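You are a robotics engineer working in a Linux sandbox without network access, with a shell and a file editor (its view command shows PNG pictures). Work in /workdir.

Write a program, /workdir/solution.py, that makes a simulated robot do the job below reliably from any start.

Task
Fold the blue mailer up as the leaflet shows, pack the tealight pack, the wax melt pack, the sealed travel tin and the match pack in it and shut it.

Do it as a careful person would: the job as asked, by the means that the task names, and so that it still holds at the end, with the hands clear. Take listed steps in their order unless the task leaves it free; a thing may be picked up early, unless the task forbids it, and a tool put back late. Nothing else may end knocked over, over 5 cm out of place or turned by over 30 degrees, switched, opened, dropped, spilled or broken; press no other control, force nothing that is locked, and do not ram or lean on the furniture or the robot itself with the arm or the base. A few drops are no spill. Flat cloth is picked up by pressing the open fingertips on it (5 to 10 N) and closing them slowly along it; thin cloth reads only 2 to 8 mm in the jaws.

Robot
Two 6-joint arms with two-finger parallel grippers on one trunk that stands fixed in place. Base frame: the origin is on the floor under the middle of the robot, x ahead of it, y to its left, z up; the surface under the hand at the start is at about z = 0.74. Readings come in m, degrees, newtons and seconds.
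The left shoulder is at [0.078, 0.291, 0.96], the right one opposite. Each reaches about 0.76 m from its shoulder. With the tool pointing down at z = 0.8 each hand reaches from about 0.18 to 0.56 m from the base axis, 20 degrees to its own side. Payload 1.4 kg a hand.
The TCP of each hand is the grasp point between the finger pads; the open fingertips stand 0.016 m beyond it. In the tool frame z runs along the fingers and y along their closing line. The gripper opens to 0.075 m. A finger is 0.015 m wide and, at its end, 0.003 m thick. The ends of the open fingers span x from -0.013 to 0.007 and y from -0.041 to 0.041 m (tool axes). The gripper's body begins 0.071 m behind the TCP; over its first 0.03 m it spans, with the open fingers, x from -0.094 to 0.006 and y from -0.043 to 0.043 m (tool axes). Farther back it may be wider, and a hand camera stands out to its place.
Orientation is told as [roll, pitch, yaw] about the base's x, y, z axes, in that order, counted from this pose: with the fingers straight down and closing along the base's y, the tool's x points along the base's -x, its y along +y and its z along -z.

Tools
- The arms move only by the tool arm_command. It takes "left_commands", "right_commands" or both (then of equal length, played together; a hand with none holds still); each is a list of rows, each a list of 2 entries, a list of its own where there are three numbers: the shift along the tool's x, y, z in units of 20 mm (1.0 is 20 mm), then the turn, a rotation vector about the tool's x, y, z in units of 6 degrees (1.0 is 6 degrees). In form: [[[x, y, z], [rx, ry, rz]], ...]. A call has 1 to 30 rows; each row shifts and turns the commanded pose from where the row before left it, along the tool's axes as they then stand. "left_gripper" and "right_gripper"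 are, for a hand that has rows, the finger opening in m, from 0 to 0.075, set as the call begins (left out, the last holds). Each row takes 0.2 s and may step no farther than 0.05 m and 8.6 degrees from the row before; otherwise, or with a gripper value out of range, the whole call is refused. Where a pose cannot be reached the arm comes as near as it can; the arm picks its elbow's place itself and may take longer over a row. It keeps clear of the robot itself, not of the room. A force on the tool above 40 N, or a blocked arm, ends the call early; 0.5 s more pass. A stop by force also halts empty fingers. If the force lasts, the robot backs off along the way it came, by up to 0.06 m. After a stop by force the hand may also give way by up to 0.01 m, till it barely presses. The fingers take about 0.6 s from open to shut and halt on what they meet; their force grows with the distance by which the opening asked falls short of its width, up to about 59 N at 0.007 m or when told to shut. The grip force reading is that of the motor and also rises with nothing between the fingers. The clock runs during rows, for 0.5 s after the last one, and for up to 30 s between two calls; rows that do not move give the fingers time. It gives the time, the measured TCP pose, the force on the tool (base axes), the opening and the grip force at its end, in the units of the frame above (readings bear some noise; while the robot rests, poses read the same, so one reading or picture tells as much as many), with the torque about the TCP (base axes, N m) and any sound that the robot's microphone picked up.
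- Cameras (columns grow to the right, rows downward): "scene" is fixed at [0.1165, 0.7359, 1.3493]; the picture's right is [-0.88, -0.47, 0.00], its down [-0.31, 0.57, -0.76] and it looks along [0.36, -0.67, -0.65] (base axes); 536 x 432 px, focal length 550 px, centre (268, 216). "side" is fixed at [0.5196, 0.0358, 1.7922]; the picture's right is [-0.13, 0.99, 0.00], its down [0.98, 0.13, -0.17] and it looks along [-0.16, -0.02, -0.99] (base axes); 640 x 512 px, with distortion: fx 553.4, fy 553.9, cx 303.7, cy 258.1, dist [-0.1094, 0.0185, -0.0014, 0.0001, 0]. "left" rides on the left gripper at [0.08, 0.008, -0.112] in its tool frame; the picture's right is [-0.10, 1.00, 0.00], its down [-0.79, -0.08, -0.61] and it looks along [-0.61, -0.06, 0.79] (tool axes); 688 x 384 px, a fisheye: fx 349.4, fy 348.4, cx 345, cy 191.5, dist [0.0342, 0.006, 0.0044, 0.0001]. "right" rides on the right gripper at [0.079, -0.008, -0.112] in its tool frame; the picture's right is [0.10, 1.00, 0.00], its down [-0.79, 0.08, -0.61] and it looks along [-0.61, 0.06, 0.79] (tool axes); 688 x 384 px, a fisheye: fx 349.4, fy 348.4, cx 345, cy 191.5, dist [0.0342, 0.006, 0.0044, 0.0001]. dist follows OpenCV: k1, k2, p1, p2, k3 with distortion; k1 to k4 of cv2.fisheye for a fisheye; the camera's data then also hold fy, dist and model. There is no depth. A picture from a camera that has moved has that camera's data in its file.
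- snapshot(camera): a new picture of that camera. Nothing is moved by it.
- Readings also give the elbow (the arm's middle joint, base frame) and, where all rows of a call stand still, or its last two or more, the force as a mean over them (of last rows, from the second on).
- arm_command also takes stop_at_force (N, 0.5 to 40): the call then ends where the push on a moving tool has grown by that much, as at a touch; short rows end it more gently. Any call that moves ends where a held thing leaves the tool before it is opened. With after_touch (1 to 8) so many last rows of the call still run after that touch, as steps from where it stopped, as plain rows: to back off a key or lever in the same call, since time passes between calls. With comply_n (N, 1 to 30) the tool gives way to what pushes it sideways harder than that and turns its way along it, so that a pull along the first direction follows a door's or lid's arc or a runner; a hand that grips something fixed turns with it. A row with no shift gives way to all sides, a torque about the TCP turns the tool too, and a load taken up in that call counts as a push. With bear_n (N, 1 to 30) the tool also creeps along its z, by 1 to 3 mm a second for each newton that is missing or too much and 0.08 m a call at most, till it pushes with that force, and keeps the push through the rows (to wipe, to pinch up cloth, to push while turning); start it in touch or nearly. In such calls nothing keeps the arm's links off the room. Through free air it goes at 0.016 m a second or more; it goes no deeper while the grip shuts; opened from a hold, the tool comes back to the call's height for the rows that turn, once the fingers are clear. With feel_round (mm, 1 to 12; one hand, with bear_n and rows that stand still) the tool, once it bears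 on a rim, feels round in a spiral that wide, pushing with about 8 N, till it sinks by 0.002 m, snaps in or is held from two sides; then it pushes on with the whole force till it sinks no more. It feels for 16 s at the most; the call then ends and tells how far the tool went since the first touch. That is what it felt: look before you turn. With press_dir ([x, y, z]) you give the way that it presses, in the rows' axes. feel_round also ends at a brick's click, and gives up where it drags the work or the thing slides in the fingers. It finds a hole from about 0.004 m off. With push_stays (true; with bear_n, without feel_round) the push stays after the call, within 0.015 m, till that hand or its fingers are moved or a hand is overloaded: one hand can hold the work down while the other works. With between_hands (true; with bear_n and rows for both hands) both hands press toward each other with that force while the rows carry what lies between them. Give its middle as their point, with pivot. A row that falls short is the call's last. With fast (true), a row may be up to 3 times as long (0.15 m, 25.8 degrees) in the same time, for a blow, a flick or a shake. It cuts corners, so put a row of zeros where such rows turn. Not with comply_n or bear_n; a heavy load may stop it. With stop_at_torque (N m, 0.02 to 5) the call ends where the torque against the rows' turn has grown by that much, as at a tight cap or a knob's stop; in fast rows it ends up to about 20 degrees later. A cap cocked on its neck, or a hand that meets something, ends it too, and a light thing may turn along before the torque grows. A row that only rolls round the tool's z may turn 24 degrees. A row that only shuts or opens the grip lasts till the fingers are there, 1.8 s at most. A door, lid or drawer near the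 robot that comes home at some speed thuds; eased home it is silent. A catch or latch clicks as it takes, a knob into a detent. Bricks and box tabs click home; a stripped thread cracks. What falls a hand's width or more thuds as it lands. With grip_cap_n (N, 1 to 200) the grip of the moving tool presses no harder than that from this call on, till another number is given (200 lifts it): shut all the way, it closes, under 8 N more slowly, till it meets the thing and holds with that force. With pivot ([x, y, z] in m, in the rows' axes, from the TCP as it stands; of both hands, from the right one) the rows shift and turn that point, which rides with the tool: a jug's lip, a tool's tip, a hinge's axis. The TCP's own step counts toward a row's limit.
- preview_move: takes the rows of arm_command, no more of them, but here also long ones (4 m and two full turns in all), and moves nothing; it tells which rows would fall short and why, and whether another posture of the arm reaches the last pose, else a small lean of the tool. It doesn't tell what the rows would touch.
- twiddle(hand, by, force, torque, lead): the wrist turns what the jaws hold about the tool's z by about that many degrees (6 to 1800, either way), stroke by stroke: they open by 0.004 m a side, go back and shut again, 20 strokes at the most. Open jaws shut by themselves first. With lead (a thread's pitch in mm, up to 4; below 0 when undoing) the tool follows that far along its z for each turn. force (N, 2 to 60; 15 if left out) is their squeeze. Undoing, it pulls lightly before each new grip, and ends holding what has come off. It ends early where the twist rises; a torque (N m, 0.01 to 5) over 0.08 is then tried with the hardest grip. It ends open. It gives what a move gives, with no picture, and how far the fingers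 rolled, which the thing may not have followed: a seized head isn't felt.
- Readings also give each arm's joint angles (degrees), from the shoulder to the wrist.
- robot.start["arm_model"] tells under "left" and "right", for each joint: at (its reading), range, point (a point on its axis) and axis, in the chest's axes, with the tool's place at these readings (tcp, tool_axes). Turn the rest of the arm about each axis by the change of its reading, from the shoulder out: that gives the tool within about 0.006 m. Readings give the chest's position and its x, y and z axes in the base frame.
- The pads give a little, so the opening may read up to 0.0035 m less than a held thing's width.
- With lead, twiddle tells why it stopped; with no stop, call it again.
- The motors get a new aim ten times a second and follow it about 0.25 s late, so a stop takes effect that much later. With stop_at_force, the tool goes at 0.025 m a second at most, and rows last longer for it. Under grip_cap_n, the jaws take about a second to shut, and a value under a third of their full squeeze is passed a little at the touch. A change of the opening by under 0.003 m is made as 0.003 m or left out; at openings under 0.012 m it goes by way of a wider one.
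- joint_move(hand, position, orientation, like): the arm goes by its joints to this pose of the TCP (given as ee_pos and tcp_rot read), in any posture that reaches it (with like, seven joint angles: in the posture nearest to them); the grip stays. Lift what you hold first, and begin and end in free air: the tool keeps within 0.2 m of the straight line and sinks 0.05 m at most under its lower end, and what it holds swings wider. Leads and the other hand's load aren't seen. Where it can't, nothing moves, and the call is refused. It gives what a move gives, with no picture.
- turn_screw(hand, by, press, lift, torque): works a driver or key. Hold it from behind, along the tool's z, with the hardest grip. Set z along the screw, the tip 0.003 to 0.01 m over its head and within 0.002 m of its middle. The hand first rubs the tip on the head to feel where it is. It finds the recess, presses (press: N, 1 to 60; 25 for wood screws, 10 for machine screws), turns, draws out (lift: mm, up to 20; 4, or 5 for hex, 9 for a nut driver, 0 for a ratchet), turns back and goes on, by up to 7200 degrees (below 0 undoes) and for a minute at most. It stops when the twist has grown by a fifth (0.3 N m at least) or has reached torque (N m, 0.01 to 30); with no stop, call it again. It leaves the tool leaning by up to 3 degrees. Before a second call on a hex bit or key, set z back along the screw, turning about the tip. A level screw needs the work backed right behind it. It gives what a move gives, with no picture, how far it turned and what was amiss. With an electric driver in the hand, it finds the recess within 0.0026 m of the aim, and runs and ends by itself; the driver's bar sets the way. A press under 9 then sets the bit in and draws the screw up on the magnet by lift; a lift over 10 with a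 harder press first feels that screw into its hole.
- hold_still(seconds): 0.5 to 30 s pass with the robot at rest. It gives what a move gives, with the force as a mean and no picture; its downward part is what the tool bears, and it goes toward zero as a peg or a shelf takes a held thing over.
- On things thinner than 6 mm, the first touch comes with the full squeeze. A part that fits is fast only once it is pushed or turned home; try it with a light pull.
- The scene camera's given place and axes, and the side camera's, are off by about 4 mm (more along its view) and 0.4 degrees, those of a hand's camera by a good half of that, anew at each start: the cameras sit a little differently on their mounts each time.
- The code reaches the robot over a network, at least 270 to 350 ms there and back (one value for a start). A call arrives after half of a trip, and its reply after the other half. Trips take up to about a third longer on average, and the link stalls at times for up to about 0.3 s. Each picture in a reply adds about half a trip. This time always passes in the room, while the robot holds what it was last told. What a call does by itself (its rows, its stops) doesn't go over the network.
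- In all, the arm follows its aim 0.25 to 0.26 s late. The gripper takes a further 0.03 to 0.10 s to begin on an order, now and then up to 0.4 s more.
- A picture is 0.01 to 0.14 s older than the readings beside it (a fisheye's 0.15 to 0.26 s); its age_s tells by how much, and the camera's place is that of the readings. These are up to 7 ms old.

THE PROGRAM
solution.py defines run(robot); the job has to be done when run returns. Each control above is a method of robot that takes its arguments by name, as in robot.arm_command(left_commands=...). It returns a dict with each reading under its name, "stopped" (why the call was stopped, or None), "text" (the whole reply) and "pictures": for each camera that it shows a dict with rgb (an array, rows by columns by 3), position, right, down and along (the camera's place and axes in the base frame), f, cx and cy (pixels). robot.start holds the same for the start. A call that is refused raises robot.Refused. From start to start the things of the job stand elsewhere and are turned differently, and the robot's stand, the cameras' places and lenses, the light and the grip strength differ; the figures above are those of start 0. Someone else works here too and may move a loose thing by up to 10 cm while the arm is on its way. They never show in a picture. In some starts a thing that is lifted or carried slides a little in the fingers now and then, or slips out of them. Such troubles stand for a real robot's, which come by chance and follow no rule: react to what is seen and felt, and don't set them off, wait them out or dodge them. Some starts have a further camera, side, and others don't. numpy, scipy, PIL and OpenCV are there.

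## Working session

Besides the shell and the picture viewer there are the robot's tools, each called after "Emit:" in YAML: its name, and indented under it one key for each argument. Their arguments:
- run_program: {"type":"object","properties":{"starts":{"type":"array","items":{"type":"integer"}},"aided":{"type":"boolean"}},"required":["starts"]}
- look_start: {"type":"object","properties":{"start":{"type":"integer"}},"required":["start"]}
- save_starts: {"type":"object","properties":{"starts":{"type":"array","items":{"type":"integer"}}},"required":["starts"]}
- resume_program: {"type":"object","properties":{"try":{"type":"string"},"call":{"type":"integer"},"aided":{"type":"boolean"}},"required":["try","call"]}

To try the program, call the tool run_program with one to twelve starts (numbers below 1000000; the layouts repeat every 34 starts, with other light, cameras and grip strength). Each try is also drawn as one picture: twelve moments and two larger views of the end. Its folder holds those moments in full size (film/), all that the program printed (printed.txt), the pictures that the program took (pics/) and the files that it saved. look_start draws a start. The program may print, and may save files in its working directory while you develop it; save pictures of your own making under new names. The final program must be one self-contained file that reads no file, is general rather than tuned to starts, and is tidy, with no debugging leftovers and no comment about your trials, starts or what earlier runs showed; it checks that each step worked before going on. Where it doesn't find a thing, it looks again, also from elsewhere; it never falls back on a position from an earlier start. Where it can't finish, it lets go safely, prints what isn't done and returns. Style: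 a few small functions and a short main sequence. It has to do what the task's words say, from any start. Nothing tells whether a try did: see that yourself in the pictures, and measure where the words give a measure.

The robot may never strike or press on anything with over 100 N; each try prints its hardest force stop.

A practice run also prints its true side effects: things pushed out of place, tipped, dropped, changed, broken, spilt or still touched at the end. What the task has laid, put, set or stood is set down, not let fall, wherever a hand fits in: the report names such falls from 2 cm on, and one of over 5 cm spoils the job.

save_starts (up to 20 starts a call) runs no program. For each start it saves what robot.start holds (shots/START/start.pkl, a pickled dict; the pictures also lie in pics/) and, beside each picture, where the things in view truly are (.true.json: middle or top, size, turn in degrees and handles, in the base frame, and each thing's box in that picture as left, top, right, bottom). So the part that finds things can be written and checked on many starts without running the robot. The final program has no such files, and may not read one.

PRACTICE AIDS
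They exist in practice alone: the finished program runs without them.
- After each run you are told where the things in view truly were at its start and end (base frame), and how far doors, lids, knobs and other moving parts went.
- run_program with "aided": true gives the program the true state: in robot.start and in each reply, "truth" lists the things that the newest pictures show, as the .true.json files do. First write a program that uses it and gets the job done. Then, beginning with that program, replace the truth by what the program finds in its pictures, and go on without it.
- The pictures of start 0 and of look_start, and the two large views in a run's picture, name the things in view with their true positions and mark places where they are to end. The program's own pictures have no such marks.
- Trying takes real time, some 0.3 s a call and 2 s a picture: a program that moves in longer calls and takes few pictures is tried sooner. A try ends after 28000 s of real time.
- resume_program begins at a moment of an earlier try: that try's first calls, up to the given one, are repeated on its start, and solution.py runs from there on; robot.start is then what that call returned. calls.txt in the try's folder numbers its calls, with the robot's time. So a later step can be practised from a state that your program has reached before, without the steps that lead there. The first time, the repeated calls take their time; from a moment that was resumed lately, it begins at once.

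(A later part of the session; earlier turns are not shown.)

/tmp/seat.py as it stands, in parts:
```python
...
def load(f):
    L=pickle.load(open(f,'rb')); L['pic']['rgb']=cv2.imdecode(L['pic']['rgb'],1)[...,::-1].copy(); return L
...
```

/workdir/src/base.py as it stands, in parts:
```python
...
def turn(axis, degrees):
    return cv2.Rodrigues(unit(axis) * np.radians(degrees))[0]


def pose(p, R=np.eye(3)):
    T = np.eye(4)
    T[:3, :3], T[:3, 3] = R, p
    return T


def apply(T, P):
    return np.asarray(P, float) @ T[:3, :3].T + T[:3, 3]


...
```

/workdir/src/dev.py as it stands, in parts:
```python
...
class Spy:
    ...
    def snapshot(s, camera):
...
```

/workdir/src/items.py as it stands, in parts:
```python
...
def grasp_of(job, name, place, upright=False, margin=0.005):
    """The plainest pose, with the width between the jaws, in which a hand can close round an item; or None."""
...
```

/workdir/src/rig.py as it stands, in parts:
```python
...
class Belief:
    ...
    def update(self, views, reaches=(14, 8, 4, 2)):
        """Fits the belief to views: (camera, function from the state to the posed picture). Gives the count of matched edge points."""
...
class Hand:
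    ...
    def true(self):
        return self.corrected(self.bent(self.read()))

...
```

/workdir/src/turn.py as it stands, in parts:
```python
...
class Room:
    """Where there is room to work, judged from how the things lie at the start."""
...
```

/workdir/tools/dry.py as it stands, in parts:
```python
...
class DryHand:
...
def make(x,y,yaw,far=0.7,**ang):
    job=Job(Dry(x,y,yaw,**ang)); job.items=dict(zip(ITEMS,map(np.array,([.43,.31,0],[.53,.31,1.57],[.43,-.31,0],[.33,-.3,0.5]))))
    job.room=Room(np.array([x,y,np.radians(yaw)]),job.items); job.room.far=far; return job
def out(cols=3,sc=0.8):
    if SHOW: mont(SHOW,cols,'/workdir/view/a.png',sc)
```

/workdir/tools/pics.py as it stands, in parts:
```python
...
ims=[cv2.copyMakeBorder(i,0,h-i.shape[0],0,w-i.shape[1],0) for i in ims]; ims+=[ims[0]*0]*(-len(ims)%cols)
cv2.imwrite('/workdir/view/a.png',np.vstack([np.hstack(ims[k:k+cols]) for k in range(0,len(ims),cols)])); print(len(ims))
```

```bash
cd /workdir && cat tools/pics.py; python3 - <<'P'
import cv2, numpy as np
n=['000_scene','000_side','051_right','065_right','069_right','077_scene','107_scene','147_scene','205_scene','257_scene','335_scene','388_side']
ims=[]
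for k in n:
    im=cv2.imread('runs/087_start108/pics/%s.png'%k); s=480/im.shape[1]; im=cv2.resize(im,None,fx=s,fy=s,interpolation=cv2.INTER_AREA)
    c=np.zeros((390,480,3),np.uint8); c[:im.shape[0]]=im[:390]; cv2.putText(c,k,(5,20),0,0.6,(0,255,255),2); ims.append(c)
cv2.imwrite('view/a.png',np.vstack([np.hstack(ims[i:i+4]) for i in range(0,12,4)]))
P
```

```text
"""pics.py cols scale RUN.START first last [camera] -> montage of the program's pictures by call number"""
import sys,glob,cv2,numpy as np,json,os
cols,sc=int(sys.argv[1]),float(sys.argv[2]); r,s=sys.argv[3].split('.'); a,b=int(sys.argv[4]),int(sys.argv[5]); cam=sys.argv[6] if len(sys.argv)>6 else ''
d='/workdir/runs/%03d_start%s/pics/'%(int(r),s); ims=[]
for f in sorted(glob.glob(d+'*%s.png'%cam)):
    n=int(os.path.basename(f).split('_')[0])
    if a<=n<=b:
        im=cv2.resize(cv2.imread(f),None,fx=sc,fy=sc,interpolation=cv2.INTER_AREA); cv2.putText(im,os.path.basename(f)[:-4],(4,16),0,0.55,(0,0,255),2); ims.append(im)
h,w=max(i.shape[0] for i in ims),max(i.shape[1] for i in ims)
ims=[cv2.copyMakeBorder(i,0,h-i.shape[0],0,w-i.shape[1],0) for i in ims]; ims+=[ims[0]*0]*(-len(ims)%cols)
cv2.imwrite('/workdir/view/a.png',np.vstack([np.hstack(ims[k:k+cols]) for k in range(0,len(ims),cols)])); print(len(ims))
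```

View /workdir/view/a.png

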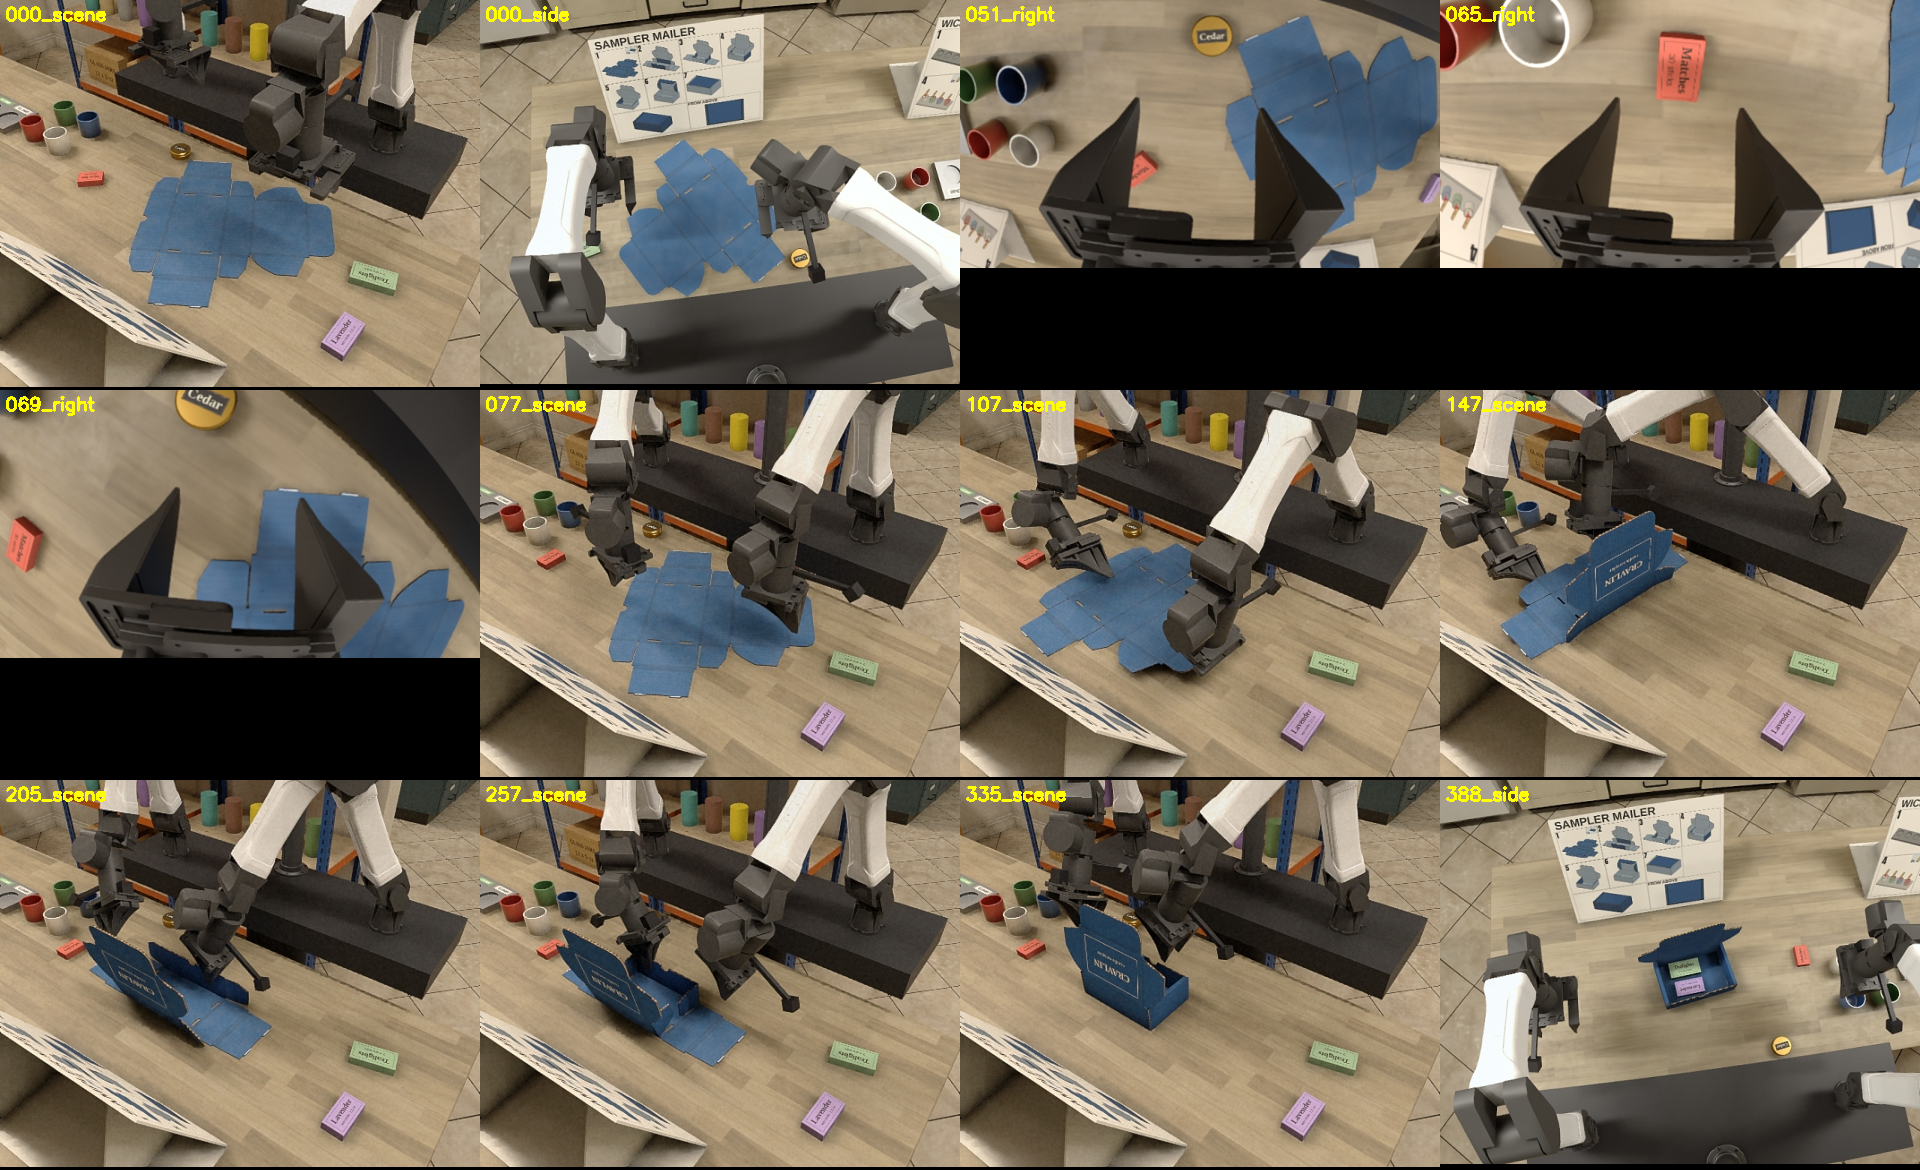

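```bash
cd /workdir && cat tools/dry.py | head -60; sed -n 30,100p src/base.py
```

```text
"""Dry run of the steps with ideal arms: prints clearances per move.  usage: from dry import *; job=make(x,y,yaw,**angles); step(job)"""
import sys; sys.path.insert(0,'/workdir/tools')
from model import *
import inspect, fold, items, pack
from lid import *
SHOW=[]
def commanded(h,sp):
    T=sp[0]; K=KIN[h]; q,m=K.ik(T); tau=K.jac(q)[1].T@sum(np.r_[F,np.cross(P-T[:3,3],F)] for F,P in zip(sp[1::2],sp[2::2])); s=tau/SPRING
    return K.fk(q+(1+FLEX)*s/max(1,np.degrees(abs(s).max())/13))[0], np.degrees(abs(s).max())
def bodygap(P):
    v=np.vstack([v for n,v in P if n not in('upper','fore')]); a,b=v[:,0]-.16,v[:,2]-.875
    return round(1000*np.where((a>0)|(b>0),np.hypot(np.maximum(a,0),np.maximum(b,0)),np.maximum(a,b)).min())
def stand(x,y,a): return ('stand',apply(lying([x,y,np.radians(a)]),np.array([[h*.5+d,w,h*.866] for h in (0,.3) for w in (-.207,.207) for d in (0,.01)])))
STANDS=[stand(.591,.103,12),stand(.591,-.103,-12),stand(.6,-.055,-10),stand(.6,.055,10)]
class DryHand:
    def __init__(s,h,T): s.h=h; s.kin=KIN[h]; s.sp=(T,np.zeros(3),T[:3,3]); s.w=75; s.name=NAME[h]; s.item=0
    def true(s): return s.sp[0]
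    def push(s): return s.sp[1]
    def opening(s): return max(s.w,s.item)
    reaches=Hand.reaches
class Dry:
    def __init__(s,x,y,yaw,**ang):
        s.belief=Belief(); s.belief.reset('place',[x,y,np.radians(yaw)],0.001); s.on=True; s.quiet=False; s.worst={}; s.n=0; s.draw=set(); s.views=((0,35),(90,5),(0,89)); s.clicks=0; s.fixed=[]; s.mishaps=0
        for k,v in ang.items(): s.belief.reset(k,v,1)
        s.hands={h:DryHand(h,PARK[h]) for h in 'LR'}; s.hands['L'].rig=s.hands['R'].rig=s
    def mailer(s): return mailer_parts(s.belief.place(),s.belief.angles())
    def move(s,grip=None,**o):
        paths={h:o[h] if isinstance(o[h],list) else [o[h]] for h in 'LR' if h in o}
        paths={h:[a if isinstance(a,tuple) else (a,np.zeros(3),a[:3,3]) for a in p] for h,p in paths.items()}
        for h,w in (grip or {}).items(): s.hands[h].w=w
        s.n+=1; worst={}
        fr=[f for f in inspect.stack()[1:] if f.function not in('work','help','hold','let_go','sweep','pinch','bear','heel','go')][0]
        if fr.function=='latch_side': s.clicks+=0.6
        def note(k,v,tag=''):
            if k not in worst or v<worst[k][0]: worst[k]=(v,tag)
        for i in range(max([len(p) for p in paths.values()]+[0])):
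            A={h:s.hands[h].sp for h in 'LR'}; B={h:paths[h][min(i,len(paths[h])-1)] if h in paths else A[h] for h in 'LR'}
            g=[apart(A[h][0],B[h][0]) for h in 'LR']; k=int(max(1,*[np.ceil(max(d/0.03,a/20)) for d,a in g]))
            for j in range(k):
                t=(j+1)/k
                for h in 'LR': s.hands[h].sp=(blend(A[h][0],B[h][0],t),A[h][1]*(1-t)+B[h][1]*t,A[h][2]*(1-t)+B[h][2]*t,*B[h][3:])
                if not s.on: continue
                G=s.mailer(); P={};C={}
                for h in 'LR':
                    H=s.hands[h]; w=H.opening()/1000; P[h],q,m=arm_parts(h,H.sp[0],w); C[h]=P[h]
                    if np.abs(H.sp[1]).max()>0:
                        c,sprung=commanded(h,H.sp); C[h],q,m2=arm_parts(h,c,w); m=min(m,m2); note(h+' spring',-round(sprung))
                    if h in paths:
                        note(h+' ik',round(m),'@%d'%i); note(h+' body',bodygap(C[h])); note(h+' low',*lowest(P[h]))
                        for d,a,b in clearance(P[h],STANDS,0.03)[:1]: note(h+' stand',d,a+'@%d'%i)
                    for d,a,b in ([] if s.quiet else clearance(P[h],G,0.012)):
                        if h in paths: note(h+' '+b+(':f' if a[:2] in('f+','f-') else ':'+a),d,'@%d'%i)
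                for nm,Q in (('LR',P),('cmdLR',C)):
                    for d,a,b in clearance(Q["L"],Q["R"],0.05)[:1]: note(nm,d,a+'/'+b+'@%d'%i)
        lim={'ik':15,'body':30,'low':28,'spring':-9}
        o=' '.join('%s=%s%s'%(k,v,t and '('+t+')') for k,(v,t) in sorted(worst.items()) if v<lim.get(k[2:],99))
        if s.quiet:
            for k,(v,t) in worst.items():
                k=k.split()[-1]
                if k in('ik','body','cmdLR','stand') and v<s.worst.get((fr.function,k),(99,))[0]: s.worst[fr.function,k]=(v,fr.lineno)


def rpy(r, p, y):
    return Rot.from_euler('xyz', [r, p, y], degrees=True).as_matrix() @ DOWN


def rotvec(R):
    return Rot.from_matrix(R).as_rotvec()


def blend(A, B, s):
    w = rotvec(A[:3, :3].T @ B[:3, :3])
    return pose(A[:3, 3] + s * (B[:3, 3] - A[:3, 3]), A[:3, :3] @ Rot.from_rotvec(s * w).as_matrix())


def apart(A, B):
    return np.linalg.norm(A[:3, 3] - B[:3, 3]), np.degrees(np.linalg.norm(rotvec(A[:3, :3].T @ B[:3, :3])))


class Kin:
    def __init__(self, model, chest):
        use = [0, 1, 3, 4, 5, 6]
        self.at = np.radians(np.array(model['at'])[use])
        self.lo, self.hi = np.radians(np.array(model['range'])[use]).T
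        self.point = np.array(model['point'])[use] + chest
        self.axis = np.array([unit(a) for a in np.array(model['axis'])[use]])
        R = Rot.from_matrix(np.array(model['tool_axes']).T).as_matrix()
        self.tool = pose(np.array(model['tcp']) + chest, R)
        self.K = [np.cross(np.eye(3), a) for a in self.axis]

    def fk(self, q):
        R, t, pts, axes = np.eye(3), np.zeros(3), [], []
        for K, a, p, d in zip(self.K, self.axis, self.point, q - self.at):
            pts.append(R @ p + t)
            axes.append(R @ a)
            J = np.eye(3) + np.sin(d) * K + (1 - np.cos(d)) * K @ K
            t, R = t + R @ (p - J @ p), R @ J
        return pose(t, R) @ self.tool, np.array(pts), np.array(axes)

    def jac(self, q):
        T, pts, axes = self.fk(q)
        return T, np.vstack([np.cross(axes, T[:3, 3] - pts).T, axes.T])

    def ik(self, T, q=None):
        q = self.at.copy() if q is None else q.copy()
        for _ in range(60):
            F, J = self.jac(q)
            e = np.r_[T[:3, 3] - F[:3, 3], cv2.Rodrigues(T[:3, :3] @ F[:3, :3].T)[0].ravel()]
            if np.abs(e).max() < 2e-5:
                return q, np.degrees(min((q - self.lo).min(), (self.hi - q).min()))
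            d = J.T @ np.linalg.solve(J @ J.T + 1e-4 * np.eye(6), e)
            q = np.clip(q + d * min(1, 0.4 / np.abs(d).max()), self.lo - 0.7, self.hi + 0.7)
        return q, -99.0


def project(p, P):
    d = np.asarray(P, float) - np.asarray(p['position'])
    x, y, z = d @ np.asarray(p['right']), d @ np.asarray(p['down']), d @ np.asarray(p['along'])
    if p.get('model') == 'fisheye':
        r = np.hypot(x, y) + 1e-12
        t, k = np.arctan2(r, z), p['dist']
        t = t * (1 + k[0] * t ** 2 + k[1] * t ** 4 + k[2] * t ** 6 + k[3] * t ** 8)
        u, v = x / r * t, y / r * t
    else:
        u, v = x / z, y / z
        if 'dist' in p:
            k1, k2, p1, p2, k3 = p['dist']
            r2 = u * u + v * v
            g = 1 + k1 * r2 + k2 * r2 ** 2 + k3 * r2 ** 3
            u, v = u * g + 2 * p1 * u * v + p2 * (r2 + 2 * u * u), v * g + p1 * (r2 + 2 * v * v) + 2 * p2 * u * v
    return np.stack([p['cx'] + p['f'] * u, p['cy'] + p.get('fy', p['f']) * v], -1)
```

```bash
cd /workdir && sed -n 60,140p tools/dry.py; cat > /tmp/g1.py <<'P'
import sys; sys.path.insert(0,'/workdir/tools')
from dry import *
H=DryHand('R',PARK['R']); H.rig=type('r',(),dict(mishaps=0))
print(np.degrees(H.kin.lo),np.degrees(H.kin.hi))
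for x,y in ((0.197,-0.2),(0.18,-0.15),(0.2,-0.3),(0.22,-0.3),(0.22,-0.2)):
  print(x,y)
  for lean in (0,12,24,30,36,45):
    o=''
    for spin in (-60,-30,0,30,60,90,119):
        R=turn(Z,spin)@turn(Y,lean)@DOWN
        R2=turn(Y,lean)@turn(Z,spin)@DOWN
        for RR in (R,R2):
            T=pose(np.array([x,y,TABLE+0.011])-0.008*RR[:,2],RR); h=apply(T,OPEN_HULL)
            m=np.maximum(h[:,0]-0.175,h[:,2]-0.888).min()
            o+=' %4.0f/%-3.0f'%(m*1000,H.kin.ik(T)[1])
        o+=' |'
    print('  ',lean,o)
P
python3 /tmp/g1.py
```

```text
                if k in('ik','body','cmdLR','stand') and v<s.worst.get((fr.function,k),(99,))[0]: s.worst[fr.function,k]=(v,fr.lineno)
        elif s.on: print('%2d %s:%d'%(s.n,fr.function,fr.lineno),o)
        if s.n in s.draw: s.show()
        if -s.n in s.draw: s.show(True)
    def report(s,lim=dict(ik=8,body=12,cmdLR=22,stand=12)):
        return ' '.join('%s:%d.%s=%d'%(f,l,k,v) for (f,k),(v,l) in s.worst.items() if v<lim[k])
    def send(s,paths,grip=None,**o):
        for h,w in (grip or {}).items(): s.hands[h].w=w
    def view(s,c): return None
    def pause(s,t): pass
    def show(s,cmd=False):
        G=[(s.mailer(),(230,150,70))]+[(arm_parts(h,commanded(h,s.hands[h].sp)[0] if cmd else s.hands[h].sp[0],s.hands[h].opening()/1000)[0],c) for h,c in (('L',(90,200,90)),('R',(90,90,230)))]
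        SHOW.extend(render(G,v,s.belief.place()[:3,3]+[0,0,0.1],1100) for v in s.views)
def _look(job,*a,**k):
    if job.angle('lid')==7: job.expect(lid=9)
Job.look=_look
items.note_items=lambda job,views,names,*a:list(names)
def _holds(job,name): job.rig.hands[SIDE[name]].item=ITEMS[name][1]; return True
def _in(job,name): job.rig.hands[SIDE[name]].item=0; return True
items.holds=pack.holds=_holds; pack.in_mailer=_in
def make(x,y,yaw,far=0.7,**ang):
    job=Job(Dry(x,y,yaw,**ang)); job.items=dict(zip(ITEMS,map(np.array,([.43,.31,0],[.53,.31,1.57],[.43,-.31,0],[.33,-.3,0.5]))))
    job.room=Room(np.array([x,y,np.radians(yaw)]),job.items); job.room.far=far; return job
def out(cols=3,sc=0.8):
    if SHOW: mont(SHOW,cols,'/workdir/view/a.png',sc)
[-148.  -88.    2.  -88.    2. -118.] [173. 118. 175.  88. 178. 118.]
0.197 -0.2
   0   -40/16   -40/16  |  -24/21   -24/21  |  -24/25   -24/25  |  -24/26   -24/26  |  -40/25   -40/25  |  -45/23   -45/23  |  -74/18   -74/18  |
   12   -33/19   -25/27  |  -12/28   -12/32  |  -12/35   -12/35  |  -12/38   -12/36  |  -33/37   -25/35  |  -45/31   -30/32  |  -81/23   -55/27  |
   24   -26/24    -9/38  |   -4/37    -2/43  |    4/46     4/46  |   -4/46    -2/47  |  -26/47    -9/45  |  -45/41   -14/41  |  -84/30   -40/33  |
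   30   -23/27     0/44  |    8/41    10/44  |   12/43    12/43  |    8/39    10/43  |  -23/41     0/43  |  -45/46    -5/43  |  -85/34   -31/29  |
   36   -20/31     9/39  |   14/46    12/38  |   14/37    14/37  |   14/33    12/37  |  -20/35     9/37  |  -45/43     5/37  |  -86/38   -20/26  |
   45   -16/37    23/30  |   19/39    32/29  |   30/28    30/28  |   19/24    32/28  |  -16/26    23/28  |  -45/34    19/28  |  -87/45    -2/21  |
0.18 -0.15
   0   -57/19   -57/19  |  -35/24   -35/24  |  -24/28   -24/28  |  -35/31   -35/31  |  -57/31   -57/31  |  -62/30   -62/30  |  -74/26   -74/26  |
   12   -50/18   -42/26  |  -23/29   -21/33  |  -12/37   -12/37  |  -23/43   -21/40  |  -50/44   -42/39  |  -62/40   -47/37  |  -92/33   -55/33  |
   24   -43/20   -26/32  |  -12/35    -6/43  |   -5/47    -5/47  |  -12/44    -6/49  |  -43/42   -26/49  |  -62/47   -31/46  | -101/41   -40/41  |
   30   -40/22   -17/35  |   -6/39     0/45  |    1/44     1/44  |   -6/37     0/44  |  -40/36   -17/44  |  -62/41   -22/44  | -102/46   -34/40  |
   36   -37/25    -8/37  |   -1/43     8/40  |   14/39    14/39  |   -1/31     8/38  |  -37/29    -8/38  |  -62/35   -12/38  | -103/46   -29/36  |
   45   -33/30     6/32  |    6/46    15/31  |   15/30    15/30  |    6/21    15/29  |  -33/20     6/29  |  -62/25     2/29  | -104/38   -19/29  |
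0.2 -0.3
   0   -37/15   -37/15  |  -24/18   -24/18  |  -24/19   -24/19  |  -24/18   -24/18  |  -37/15   -37/15  |  -42/11   -42/11  |  -72/6    -72/6   |
   12   -30/23   -22/26  |  -12/29   -12/30  |  -12/31   -12/31  |  -12/29   -12/30  |  -30/23   -22/26  |  -42/15   -27/22  |  -78/5    -55/13  |
   24   -23/33    -6/38  |   -1/40    -1/41  |    7/42     7/42  |   -1/40    -1/41  |  -23/33    -6/38  |  -42/22   -11/33  |  -81/8    -38/9   |
   30   -20/37     3/43  |   11/45    10/44  |   12/44    12/44  |   11/45    10/44  |  -20/37     3/43  |  -42/26    -2/38  |  -82/11   -28/8   |
   36   -17/42    12/38  |   14/41    12/38  |   14/38    14/38  |   14/41    12/38  |  -17/42    12/38  |  -42/30     8/36  |  -83/15   -17/7   |
   45   -13/40    26/30  |   22/32    35/29  |   33/29    33/29  |   22/32    35/29  |  -13/40    26/30  |  -42/36    22/30  |  -84/21     1/5   |
0.22 -0.3
   0   -23/20   -23/20  |  -24/23   -24/23  |  -24/24   -24/24  |  -24/23   -24/23  |  -23/20   -23/20  |  -22/15   -22/15  |  -52/10   -52/10  |
   12   -10/28    -2/31  |   -5/34    -8/34  |   -5/36    -5/36  |   -5/34    -8/34  |  -10/28    -2/31  |  -22/19    -7/27  |  -58/9    -37/11  |
   24    -3/37    14/43  |    8/45     6/46  |    8/47     8/47  |    8/45     6/46  |   -3/37    14/43  |  -22/25     9/38  |  -61/11   -18/8   |
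   30    -0/42    23/41  |   12/43    16/41  |   13/41    13/41  |   12/43    16/41  |   -0/42    23/41  |  -22/29    18/37  |  -62/13    -8/7   |
   36     3/46    32/35  |   21/38    32/35  |   29/35    29/35  |   21/38    32/35  |    3/46    32/35  |  -22/33    28/36  |  -63/16     3/6   |
   45     7/38    46/26  |   42/29    55/26  |   53/26    53/26  |   42/29    55/26  |    7/38    46/26  |  -22/39    42/26  |  -64/22    21/5   |
0.22 -0.2
   0   -23/21   -23/21  |  -24/26   -24/26  |  -24/29   -24/29  |  -24/31   -24/31  |  -23/30   -23/30  |  -22/27   -22/27  |  -52/22   -52/22  |
   12   -10/24    -2/32  |   -5/34    -8/37  |   -5/40    -5/40  |   -5/43    -8/41  |  -10/41    -2/40  |  -22/35    -7/36  |  -58/26   -37/31  |
   24    -3/30    14/44  |    8/43     6/46  |    8/46     8/46  |    8/43     6/45  |   -3/45    14/46  |  -22/44     9/46  |  -61/32   -18/30  |
   30    -0/33    23/41  |   12/47    16/40  |   13/40    13/40  |   12/36    16/39  |   -0/39    23/40  |  -22/47    18/40  |  -62/36    -8/27  |
   36     3/37    32/35  |   21/43    32/34  |   29/33    29/33  |   21/30    32/33  |    3/33    32/33  |  -22/42    28/34  |  -63/39     3/24  |
   45     7/43    46/26  |   42/35    55/25  |   53/24    53/24  |   42/20    55/24  |    7/23    46/24  |  -22/33    42/24  |  -64/46    21/19  |
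```

```bash
cd /workdir && ls shots/6 shots/6/pics | head -20; python3 - <<'P'
import json,glob
f=glob.glob('shots/6/**/*scene*.true.json',recursive=True)[0]; d=json.load(open(f)); print(type(d), list(d)[:10] if isinstance(d,dict) else len(d)); print(json.dumps(d)[:900])
P
```

```text
shots/6:
pics
start.pkl

shots/6/pics:
000_left.json
000_left.png
000_left.true.json
000_right.json
000_right.png
000_right.true.json
000_scene.json
000_scene.png
000_scene.true.json
000_side.json
000_side.png
000_side.true.json
<class 'dict'> ['time_s', 'things']
{"time_s": 0.0, "things": [{"name": "blue mailer", "centre": [0.387, 0.045, 0.741], "size": [0.186, 0.118, 0.003], "yaw": 32.0, "tilt": 0, "foot_top_z": [0.74, 0.743], "box": [196, 217, 261, 297]}, {"name": "tealight pack", "centre": [0.316, 0.408, 0.749], "size": [0.082, 0.042, 0.019], "yaw": -76.0, "tilt": 0, "foot_top_z": [0.74, 0.759], "box": [395, 282, 444, 315]}, {"name": "blue mailer inside", "top": [0.385, 0.049, 0.743], "size": [0.142, 0.091], "yaw": 32.0}, {"name": "wax melt pack", "centre": [0.457, 0.42, 0.749], "size": [0.075, 0.04, 0.018], "yaw": 178.0, "tilt": 0, "foot_top_z": [0.74, 0.758], "box": [381, 341, 421, 393]}, {"name": "sealed travel tin", "centre": [0.224, -0.147, 0.75], "size": [0.05, 0.05, 0.021], "yaw": 100.0, "tilt": 0, "foot_top_z": [0.74, 0.761], "box": [178, 159, 201, 180]}, {"name": "match pack", "centre": [0.429, -0.24, 0.748], "size": [0.056, 0.036, 0.
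```

```bash
cd /workdir && cat > /tmp/g2.py <<'P'
import json,glob,numpy as np
N=['tealight pack','wax melt pack','sealed travel tin','match pack']
L={}
for s in range(34):
    T={}
    for f in glob.glob('/workdir/shots/%d/pics/*.true.json'%s):
        for t in json.load(open(f))['things']: T[t['name']]=t
    L[s]=T
if __name__=='__main__':
  for s,T in L.items():
    m=T['blue mailer']
    print('%2d'%s,'M %3.0f %4.0f %4.0f'%(m['centre'][0]*1000,m['centre'][1]*1000,m['yaw']),*['| %3.0f %4.0f %4.0f'%(T[n]['centre'][0]*1000,T[n]['centre'][1]*1000,(T[n]['yaw']+90)%180-90) if n in T else '| ?' for n in N])
  print(set(k for T in L.values() for k in T if not k.startswith('blue')))
P
python3 /tmp/g2.py
```

```text
 0 M 363   11  -43 | 249  328   77 | 353  337   24 | 365 -220   72 | 401 -306  -26
 1 M 404  160  165 | 368  424   -6 | 461  346   88 | 395 -284   -6 | 491 -186  -36
 2 M 312  -66 -109 | 271  240  -80 | 510  255  -25 | 273 -382   22 | 598 -283  -77
 3 M 454   -6  -91 | 342  173   23 | 633  259  -49 | 413 -314   -1 | 582 -280   88
 4 M 426   50  -88 | 369  321   16 | 477  340  -47 | 514 -243    8 | 483 -314  -15
 5 M 448   83  -98 | 516  393   14 | 364  372   58 | 518 -334   65 | 423 -184  -38
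 6 M 387   45   32 | 316  408  -76 | 457  420   -2 | 224 -147  -80 | 429 -240  -46
 7 M 429  110 -119 | 348  393  -66 | 631  334  -49 | 519 -223   86 | 700 -176  -47
 8 M 379   16  151 | 560  225   84 | 478  338  -43 | 572 -278   31 | 321 -416  -57
 9 M 388  -82 -102 | 548  188  -55 | 518  333    5 | 693 -228   -8 | 526 -310   34
10 M 482    5 -178 | 348  245  -88 | 483  232  -18 | 334 -394   42 | 428 -357  -15
11 M 422 -116   -1 | 351  283   -8 | 283  164   61 | 340 -340  -51 | 246 -329  -30
12 M 402  -84 -104 | 554  300   26 | 563  183   58 | 530 -317   14 | 537 -404  -26
13 M 372  -21  -80 | 356  316  -11 | 514  309   70 | 486 -399  -78 | 567 -309  -77
14 M 435  -82    2 | 445  307  -35 | 692  286   33 | 583 -344  -74 | 487 -296  -49
15 M 332   31  -70 | 260  362  -40 | 499  404  -24 | 223 -194   -3 | 513 -137  -48
16 M 335   30 -164 | 500  220  -26 | 303  316  -27 | 207 -175   63 | 450 -280   43
17 M 467  113  143 | 328  418   65 | 485  424   71 | 529 -127  -62 | 510 -228  -20
18 M 344   45   42 | 300  426   59 | 381  293   79 | 248 -209   -7 | 459 -222   24
19 M 397   87 -106 | 344  455   29 | 518  357  -31 | 404 -272  -46 | 581 -243  -83
20 M 376  -58  -92 | 576  241  -37 | 363  236   89 | 611 -248  -15 | 514 -335  -12
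21 M 433  -39   24 | 564  302   85 | 317  356  -90 | 384 -351   61 | 347 -261   64
22 M 482 -111   40 | 390  343  -53 | 536  276  -43 | 385 -356   37 | 662 -305  -19
23 M 432  -11  -21 | 401  392   26 | 310  289   77 | 303 -325  -39 | 367 -197   -7
24 M 361  126  -79 | 409  443  -90 | 562  382  -36 | 437 -214  -43 | 516  -64  -24
25 M 457  110  -88 | 566  313  -31 | 371  403  -14 | 634 -186   25 | 487 -231  -86
26 M 469 -128 -142 | 427  141  -77 | 620  143   52 | 395 -505  -86 | 541 -435    3
27 M 465  -37 -107 | 529  236    8 | 635  189   69 | 582 -395   48 | 583 -275  -89
28 M 436  157  -96 | 309  392   -9 | 387  495  -58 | 377 -121  -56 | 341 -215  -25
29 M 316   24 -106 | 594  351   27 | 469  274   11 | 406 -231    2 | 390 -353   70
30 M 452  168   84 | 293  424  -20 | 402  448  -77 | 352 -204  -89 | 505 -139  -87
31 M 341  -89  -69 | 437  295   21 | 296  184  -72 | 397 -400  -81 | 577 -253    7
32 M 421   66  -76 | 406  350    8 | 667  337  -18 | 644 -295  -88 | 588 -166   75
33 M 382  -31  -95 | 513  181  -69 | 499  310   50 | 462 -268   -9 | 518 -418    8
{'red votive cup', 'match pack', 'wax melt pack', 'white votive cup', 'green votive cup', 'sealed travel tin', 'tealight pack'}
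```

```bash
cd /workdir && cat > /tmp/g3.py <<'P'
import sys; sys.path.insert(0,'/workdir/tools'); sys.path.insert(0,'/tmp')
from dry import *
from g2 import L,N
from multiprocessing import Pool
import items as IT
def one(s):
    T=L[s]; rng=np.random.default_rng(s); m=T['blue mailer']
    job=make(*m['centre'][:2],m['yaw']); base={n:np.array([*T[n]['centre'][:2],np.radians(T[n]['yaw'])]) for n in N}
    job.items=dict(base); job.room=Room(job.belief.get('place'),job.items); out=[]
    for n in N:
        for k in range(12):
            a=rng.uniform(0,2*np.pi); r=rng.uniform(0.04,0.1)*(k>0); p=base[n]+[r*np.cos(a),r*np.sin(a),rng.uniform(-0.5,0.5)*(k>0)]
            if p[0]<0.19: continue
            job.items=dict(base); job.items[n]=p
            out.append((s,n,k,p,IT.grasp_of(job,n,p) is not None))
    return out
if __name__=='__main__':
    R=sum(Pool(8).map(one,range(34)),[])
    bad=[r for r in R if not r[4]]
    print(len(R),len(bad))
    for s,n,k,p,_ in sorted(bad,key=lambda r:r[3][0]): print(s,n[:6],k,'%.0f %.0f %.0f'%(p[0]*1000,p[1]*1000,(np.degrees(p[2])+90)%180-90),end=' ; ')
P
nproc; time python3 /tmp/g3.py
```

```text
2
1616 24
6 sealed 2 190 -67 -61 ; 2 tealig 4 198 273 -84 ; 26 wax me 9 685 129 73 ; 29 tealig 4 685 341 35 ; 27 wax me 11 686 247 84 ; 2 match  3 691 -251 -70 ; 2 match  11 692 -281 -67 ; 27 wax me 8 698 185 80 ; 27 wax me 6 701 197 -88 ; 27 wax me 5 709 216 -87 ; 14 wax me 11 717 321 58 ; 7 match  6 720 -117 -65 ; 14 wax me 9 731 257 56 ; 9 sealed 7 732 -286 -29 ; 14 wax me 2 736 364 42 ; 32 wax me 10 736 396 0 ; 32 wax me 5 737 333 7 ; 9 sealed 6 741 -264 5 ; 7 match  1 741 -203 -22 ; 7 match  3 743 -127 -29 ; 9 sealed 10 745 -223 -24 ; 14 wax me 6 770 325 50 ; 7 match  4 777 -169 -30 ; 7 match  2 785 -173 -29 ; 
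real	0m55.226s
user	1m40.252s
sys	0m0.183s
```

```bash
cd /workdir && cat solution.py | head -50; sed -n 495,515p runs/087_start113/calls.txt | cut -c1-250; ls runs | tail -8
```

```text
import numpy as np
def run(robot):
    T = {}
    for cam in ('scene', 'side'):
        r = robot.snapshot(camera=cam)
        T.update({t['name']: t for t in r.get('truth') or []})
    m = T['blue mailer']; a = np.radians(m['yaw']); R = np.array([[np.cos(a), np.sin(a)], [-np.sin(a), np.cos(a)]])
    print('mailer', m['centre'], m['yaw'], m['tilt'], {k[12:]: t['now'] for k, t in T.items() if k[12:] in ('lid', 'tuck flap')})
    print([(k[:4], (R @ np.subtract(t['centre'], m['centre'])[:2] * 1000).round().tolist()) for k, t in T.items() if k.endswith(('pack', 'tin'))])
    s = robot.start
    print({k: s[k] for k in ('clock', 'left_ee_pos', 'left_grip_width', 'right_ee_pos')})
495 901.5 s arm_command
496 902.7 s arm_command
497 904.0 s arm_command
498 905.1 s arm_command
499 906.4 s arm_command
500 908.0 s arm_command
501 910.9 s arm_command
502 912.5 s arm_command
503 913.8 s arm_command
504 915.2 s arm_command
505 916.7 s arm_command
506 917.9 s arm_command
507 921.0 s arm_command
508 922.2 s arm_command
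509 926.9 s arm_command
510 933.1 s arm_command
511 936.7 s arm_command
512 937.0 s snapshot
513 937.6 s snapshot
514 938.0 s snapshot
515 938.5 s snapshot
087_start113
087_start114
087_start115
087_start116
088_start113
089_start113
090_start113
091_start113
```

```bash
cd /workdir && cat > /tmp/probe.py <<'P'
import numpy as np
def run(robot):
    T = {}
    s = robot.start
    for cam in ('scene', 'side', 'left', 'right'):
        r = robot.snapshot(camera=cam)
        T.update({t['name']: t for t in r.get('truth') or []})
    m = T['blue mailer']; a = np.radians(m['yaw']); R = np.array([[np.cos(a), np.sin(a)], [-np.sin(a), np.cos(a)]])
    print('mailer', m['centre'], m['yaw'], m['tilt'], {k[12:]: t['now'] for k, t in T.items() if k[12:] in ('lid', 'tuck flap', 'left lid wing', 'right lid wing', 'back wall', 'front wall')})
    print([(k[:4], (R @ np.subtract(t['centre'], m['centre'])[:2] * 1000).round().tolist(), t['centre'][2], t['tilt']) for k, t in T.items() if k.endswith(('pack', 'tin'))])
    print({k: s[k] for k in ('clock', 'left_ee_pos', 'left_tcp_rot', 'left_grip_width', 'left_finger_force', 'left_wrist_force', 'right_ee_pos')})
P
cp /tmp/probe.py solution.py
```

```text
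(no output)
```

Emit:
resume_program:
  try: "087_start113"
  call: 505
  aided: true

```text
start 113: the program ran to its end; ended at 919 s after 4 calls; force stops 0; side effects: sampler box lid is still touched; sampler box flap is still touched; picture: runs/092_start113/film.png
truly, at the start (base frame, m): blue mailer middle [0.422, -0.116, 0.741], turned -1.0 degrees; tealight pack middle [0.351, 0.283, 0.749], turned 172.0 degrees; blue mailer inside top [0.422, -0.112, 0.743], turned -1.0 degrees; wax melt pack middle [0.283, 0.164, 0.749], turned -119.0 degrees; sealed travel tin middle [0.34, -0.34, 0.75], turned 129.0 degrees; match pack middle [0.246, -0.329, 0.748], turned 150.0 degrees; blue mailer left front ear middle [0.305, -0.202, 0.741], turned to -0.0 degrees (shut 90.0, open 0.0); blue mailer left lid wing middle [0.321, 0.06, 0.741], turned to 0.0 degrees (shut 90.0, open 0.0); blue mailer left back ear middle [0.307, -0.028, 0.741], turned to 0.0 degrees (shut 90.0, open 0.0); blue mailer front wall middle [0.421, -0.204, 0.741], turned to 0.0 degrees (shut 90.0, open 0.0); blue mailer left outer wall middle [0.3, -0.115, 0.741], turned to -0.0 degrees (shut 90.0, open 0.0); blue mailer left wall top middle [0.267, -0.115, 0.741], turned to 0.0 degrees (shut 90.0, open 0.0); blue mailer left inner wall middle [0.236, -0.114, 0.741], turned to 0.0 degrees (shut 90.0, open 0.0); blue mailer lid middle [0.424, 0.058, 0.741], turned to -0.0 degrees (shut 90.0, open 0.0); blue mailer back wall middle [0.423, -0.028, 0.741], turned to -0.0 degrees (shut 90.0, open 0.0); blue mailer tuck flap middle [0.425, 0.141, 0.741], turned to -0.0 degrees (shut 90.0, open 0.0)
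truly, at the end (base frame, m): blue mailer middle [0.411, 0.005, 0.741], turned -87.0 degrees; tealight pack middle [0.417, 0.046, 0.752], turned 101.0 degrees; wax melt pack middle [0.372, 0.036, 0.752], turned -87.0 degrees; match pack middle [0.375, -0.036, 0.751], turned -86.0 degrees; blue mailer tuck flap middle [0.367, 0.003, 0.822], turned to 119.8 degrees (shut 90.0, open 0.0); blue mailer lid middle [0.416, 0.006, 0.824], turned to 64.1 degrees (shut 90.0, open 0.0); blue mailer front wall middle [0.351, 0.003, 0.77], turned to 89.6 degrees (shut 90.0, open 0.0); blue mailer left lid wing middle [0.402, 0.087, 0.805], turned to 89.4 degrees (shut 90.0, open 0.0); blue mailer right lid wing middle [0.41, -0.077, 0.805], turned to 90.8 degrees (shut 90.0, open 0.0); blue mailer left wall top middle [0.406, 0.095, 0.8], turned to 80.4 degrees (shut 90.0, open 0.0); blue mailer right wall top middle [0.415, -0.085, 0.8], turned to 80.7 degrees (shut 90.0, open 0.0); blue mailer left front ear middle [0.373, 0.094, 0.769], turned to 89.6 degrees (shut 90.0, open 0.0); blue mailer left inner wall middle [0.407, 0.092, 0.772], turned to 98.8 degrees (shut 90.0, open 0.0); blue mailer right front ear middle [0.382, -0.086, 0.769], turned to 89.6 degrees (shut 90.0, open 0.0); blue mailer right inner wall middle [0.414, -0.081, 0.772], turned to 98.5 degrees (shut 90.0, open 0.0); blue mailer back wall middle [0.469, 0.008, 0.771], turned to 91.2 degrees (shut 90.0, open 0.0)
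truly, parts that move: blue mailer left front ear turns from 90 (shut) to 0 (open) degrees: -0 at the start, -0 to 89.6 on the way, 89.6 at the end; blue mailer left lid wing turns from 90 (shut) to 0 (open) degrees: 0 at the start, 0 to 89.5 on the way, 89.4 at the end; blue mailer left back ear turns from 90 (shut) to 0 (open) degrees: 0 at the start, 0 to 0 on the way, 0 at the end; blue mailer front wall turns from 90 (shut) to 0 (open) degrees: 0 at the start, 0 to 89.6 on the way, 89.6 at the end; blue mailer left outer wall turns from 90 (shut) to 0 (open) degrees: -0 at the start, -0 to -0 on the way, -0 at the end; blue mailer left wall top turns from 90 (shut) to 0 (open) degrees: 0 at the start, 0 to 80.4 on the way, 80.4 at the end; blue mailer left inner wall turns from 90 (shut) to 0 (open) degrees: 0 at the start, 0 to 98.8 on the way, 98.8 at the end; blue mailer lid turns from 90 (shut) to 0 (open) degrees: -0 at the start, -0 to 64.1 on the way, 64.1 at the end
mailer [0.411, 0.005, 0.741] -87.0 0 {'tuck flap': 119.9, 'lid': 64.1, 'front wall': 89.6, 'left lid wing': 89.4, 'right lid wing': 90.8, 'back wall': 91.2}
[('teal', [-41.0, 8.0], 0.752, 0), ('wax ', [-33.0, -37.0], 0.752, 0), ('matc', [39.0, -38.0], 0.751, 0)]
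{'clock': 916.7, 'left_ee_pos': [0.3657, -0.0023, 0.8483], 'left_tcp_rot': [48.0, -27.5, -117.2], 'left_grip_width': 0.0403, 'left_finger_force': 1.6, 'left_wrist_force': [-0.8, 1.1, 2.2], 'right_ee_pos': [0.3447, -0.169, 0.8327]}
```

```bash
cd /workdir && for r in 088 089 090 091 092; do echo $r; cat runs/${r}_start113/printed.txt | cut -c1-400; done; ls runs/092_start113/pics | tail; ls runs/092_start113/film
```

```text
088
blue mailer [0.413, 0.005, 0.741] -87.0 0 None
tealight pack [0.419, 0.046, 0.752] 101.0 0 None
blue mailer inside [0.417, 0.005, 0.743] -87.0 None None
wax melt pack [0.374, 0.035, 0.752] -87.0 0 None
sealed travel tin [0.433, -0.033, 0.753] -160.0 0 None
match pack [0.377, -0.036, 0.751] -86.0 0 None
blue mailer tuck flap [0.367, 0.003, 0.816] None None 119.2
blue mailer lid [0.417, 0.005, 0.82] None None 67.5
blue mailer front wall [0.354, 0.002, 0.77] None None 89.6
blue mailer left lid wing [0.404, 0.087, 0.801] None None 89.4
blue mailer right lid wing [0.412, -0.077, 0.801] None None 90.8
blue mailer left outer wall [0.408, 0.098, 0.771] None None 89.6
blue mailer back wall [0.471, 0.008, 0.771] None None 91.2
{'clock': 917.9, 'left_ee_pos': [0.3647, -0.0027, 0.8429], 'left_tcp_rot': [51.1, -26.3, -118.7], 'left_grip_width': 0.0403, 'right_ee_pos': [0.3448, -0.169, 0.8327]}
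089
mailer [0.411, 0.003, 0.741] -93.0 0 {'tuck flap': 119.0, 'lid': 44.1}
[('teal', [-23.0, 35.0]), ('wax ', [-26.0, -18.0]), ('seal', [45.0, 29.0]), ('matc', [40.0, -25.0])]
{'clock': 908.0, 'left_ee_pos': [0.3915, -0.0004, 0.8769], 'left_grip_width': 0.0401, 'right_ee_pos': [0.3563, -0.0829, 0.8055]}
090
mailer [0.411, 0.003, 0.741] -93.0 0 {'tuck flap': 119.0, 'lid': 44.0}
[('teal', [-23.0, 36.0]), ('wax ', [-26.0, -18.0]), ('matc', [40.0, -25.0])]
{'clock': 910.9, 'left_ee_pos': [0.3905, -0.0016, 0.8766], 'left_grip_width': 0.0401, 'right_ee_pos': [0.3443, -0.1684, 0.8328]}
091
mailer [0.413, 0.002, 0.741] -93.0 0 {'tuck flap': 118.7, 'lid': 56.3}
[('teal', [-23.0, 35.0]), ('wax ', [-26.0, -18.0]), ('matc', [40.0, -26.0])]
{'clock': 913.8, 'left_ee_pos': [0.3778, -0.0016, 0.8613], 'left_grip_width': 0.0403, 'right_ee_pos': [0.3447, -0.1689, 0.8326]}
092
mailer [0.411, 0.005, 0.741] -87.0 0 {'tuck flap': 119.9, 'lid': 64.1, 'front wall': 89.6, 'left lid wing': 89.4, 'right lid wing': 90.8, 'back wall': 91.2}
[('teal', [-41.0, 8.0], 0.752, 0), ('wax ', [-33.0, -37.0], 0.752, 0), ('matc', [39.0, -38.0], 0.751, 0)]
{'clock': 916.7, 'left_ee_pos': [0.3657, -0.0023, 0.8483], 'left_tcp_rot': [48.0, -27.5, -117.2], 'left_grip_width': 0.0403, 'left_finger_force': 1.6, 'left_wrist_force': [-0.8, 1.1, 2.2], 'right_ee_pos': [0.3447, -0.169, 0.8327]}
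562_scene.json
562_scene.png
563_side.json
563_side.png
564_left.json
564_left.png
565_right.json
565_right.png
00_906s.png
01_906s.png
02_906s.png
03_917s.png
04_917s.png
05_917s.png
06_917s.png
07_917s.png
08_917s.png
09_919s.png
10_919s.png
11_919s.png
```

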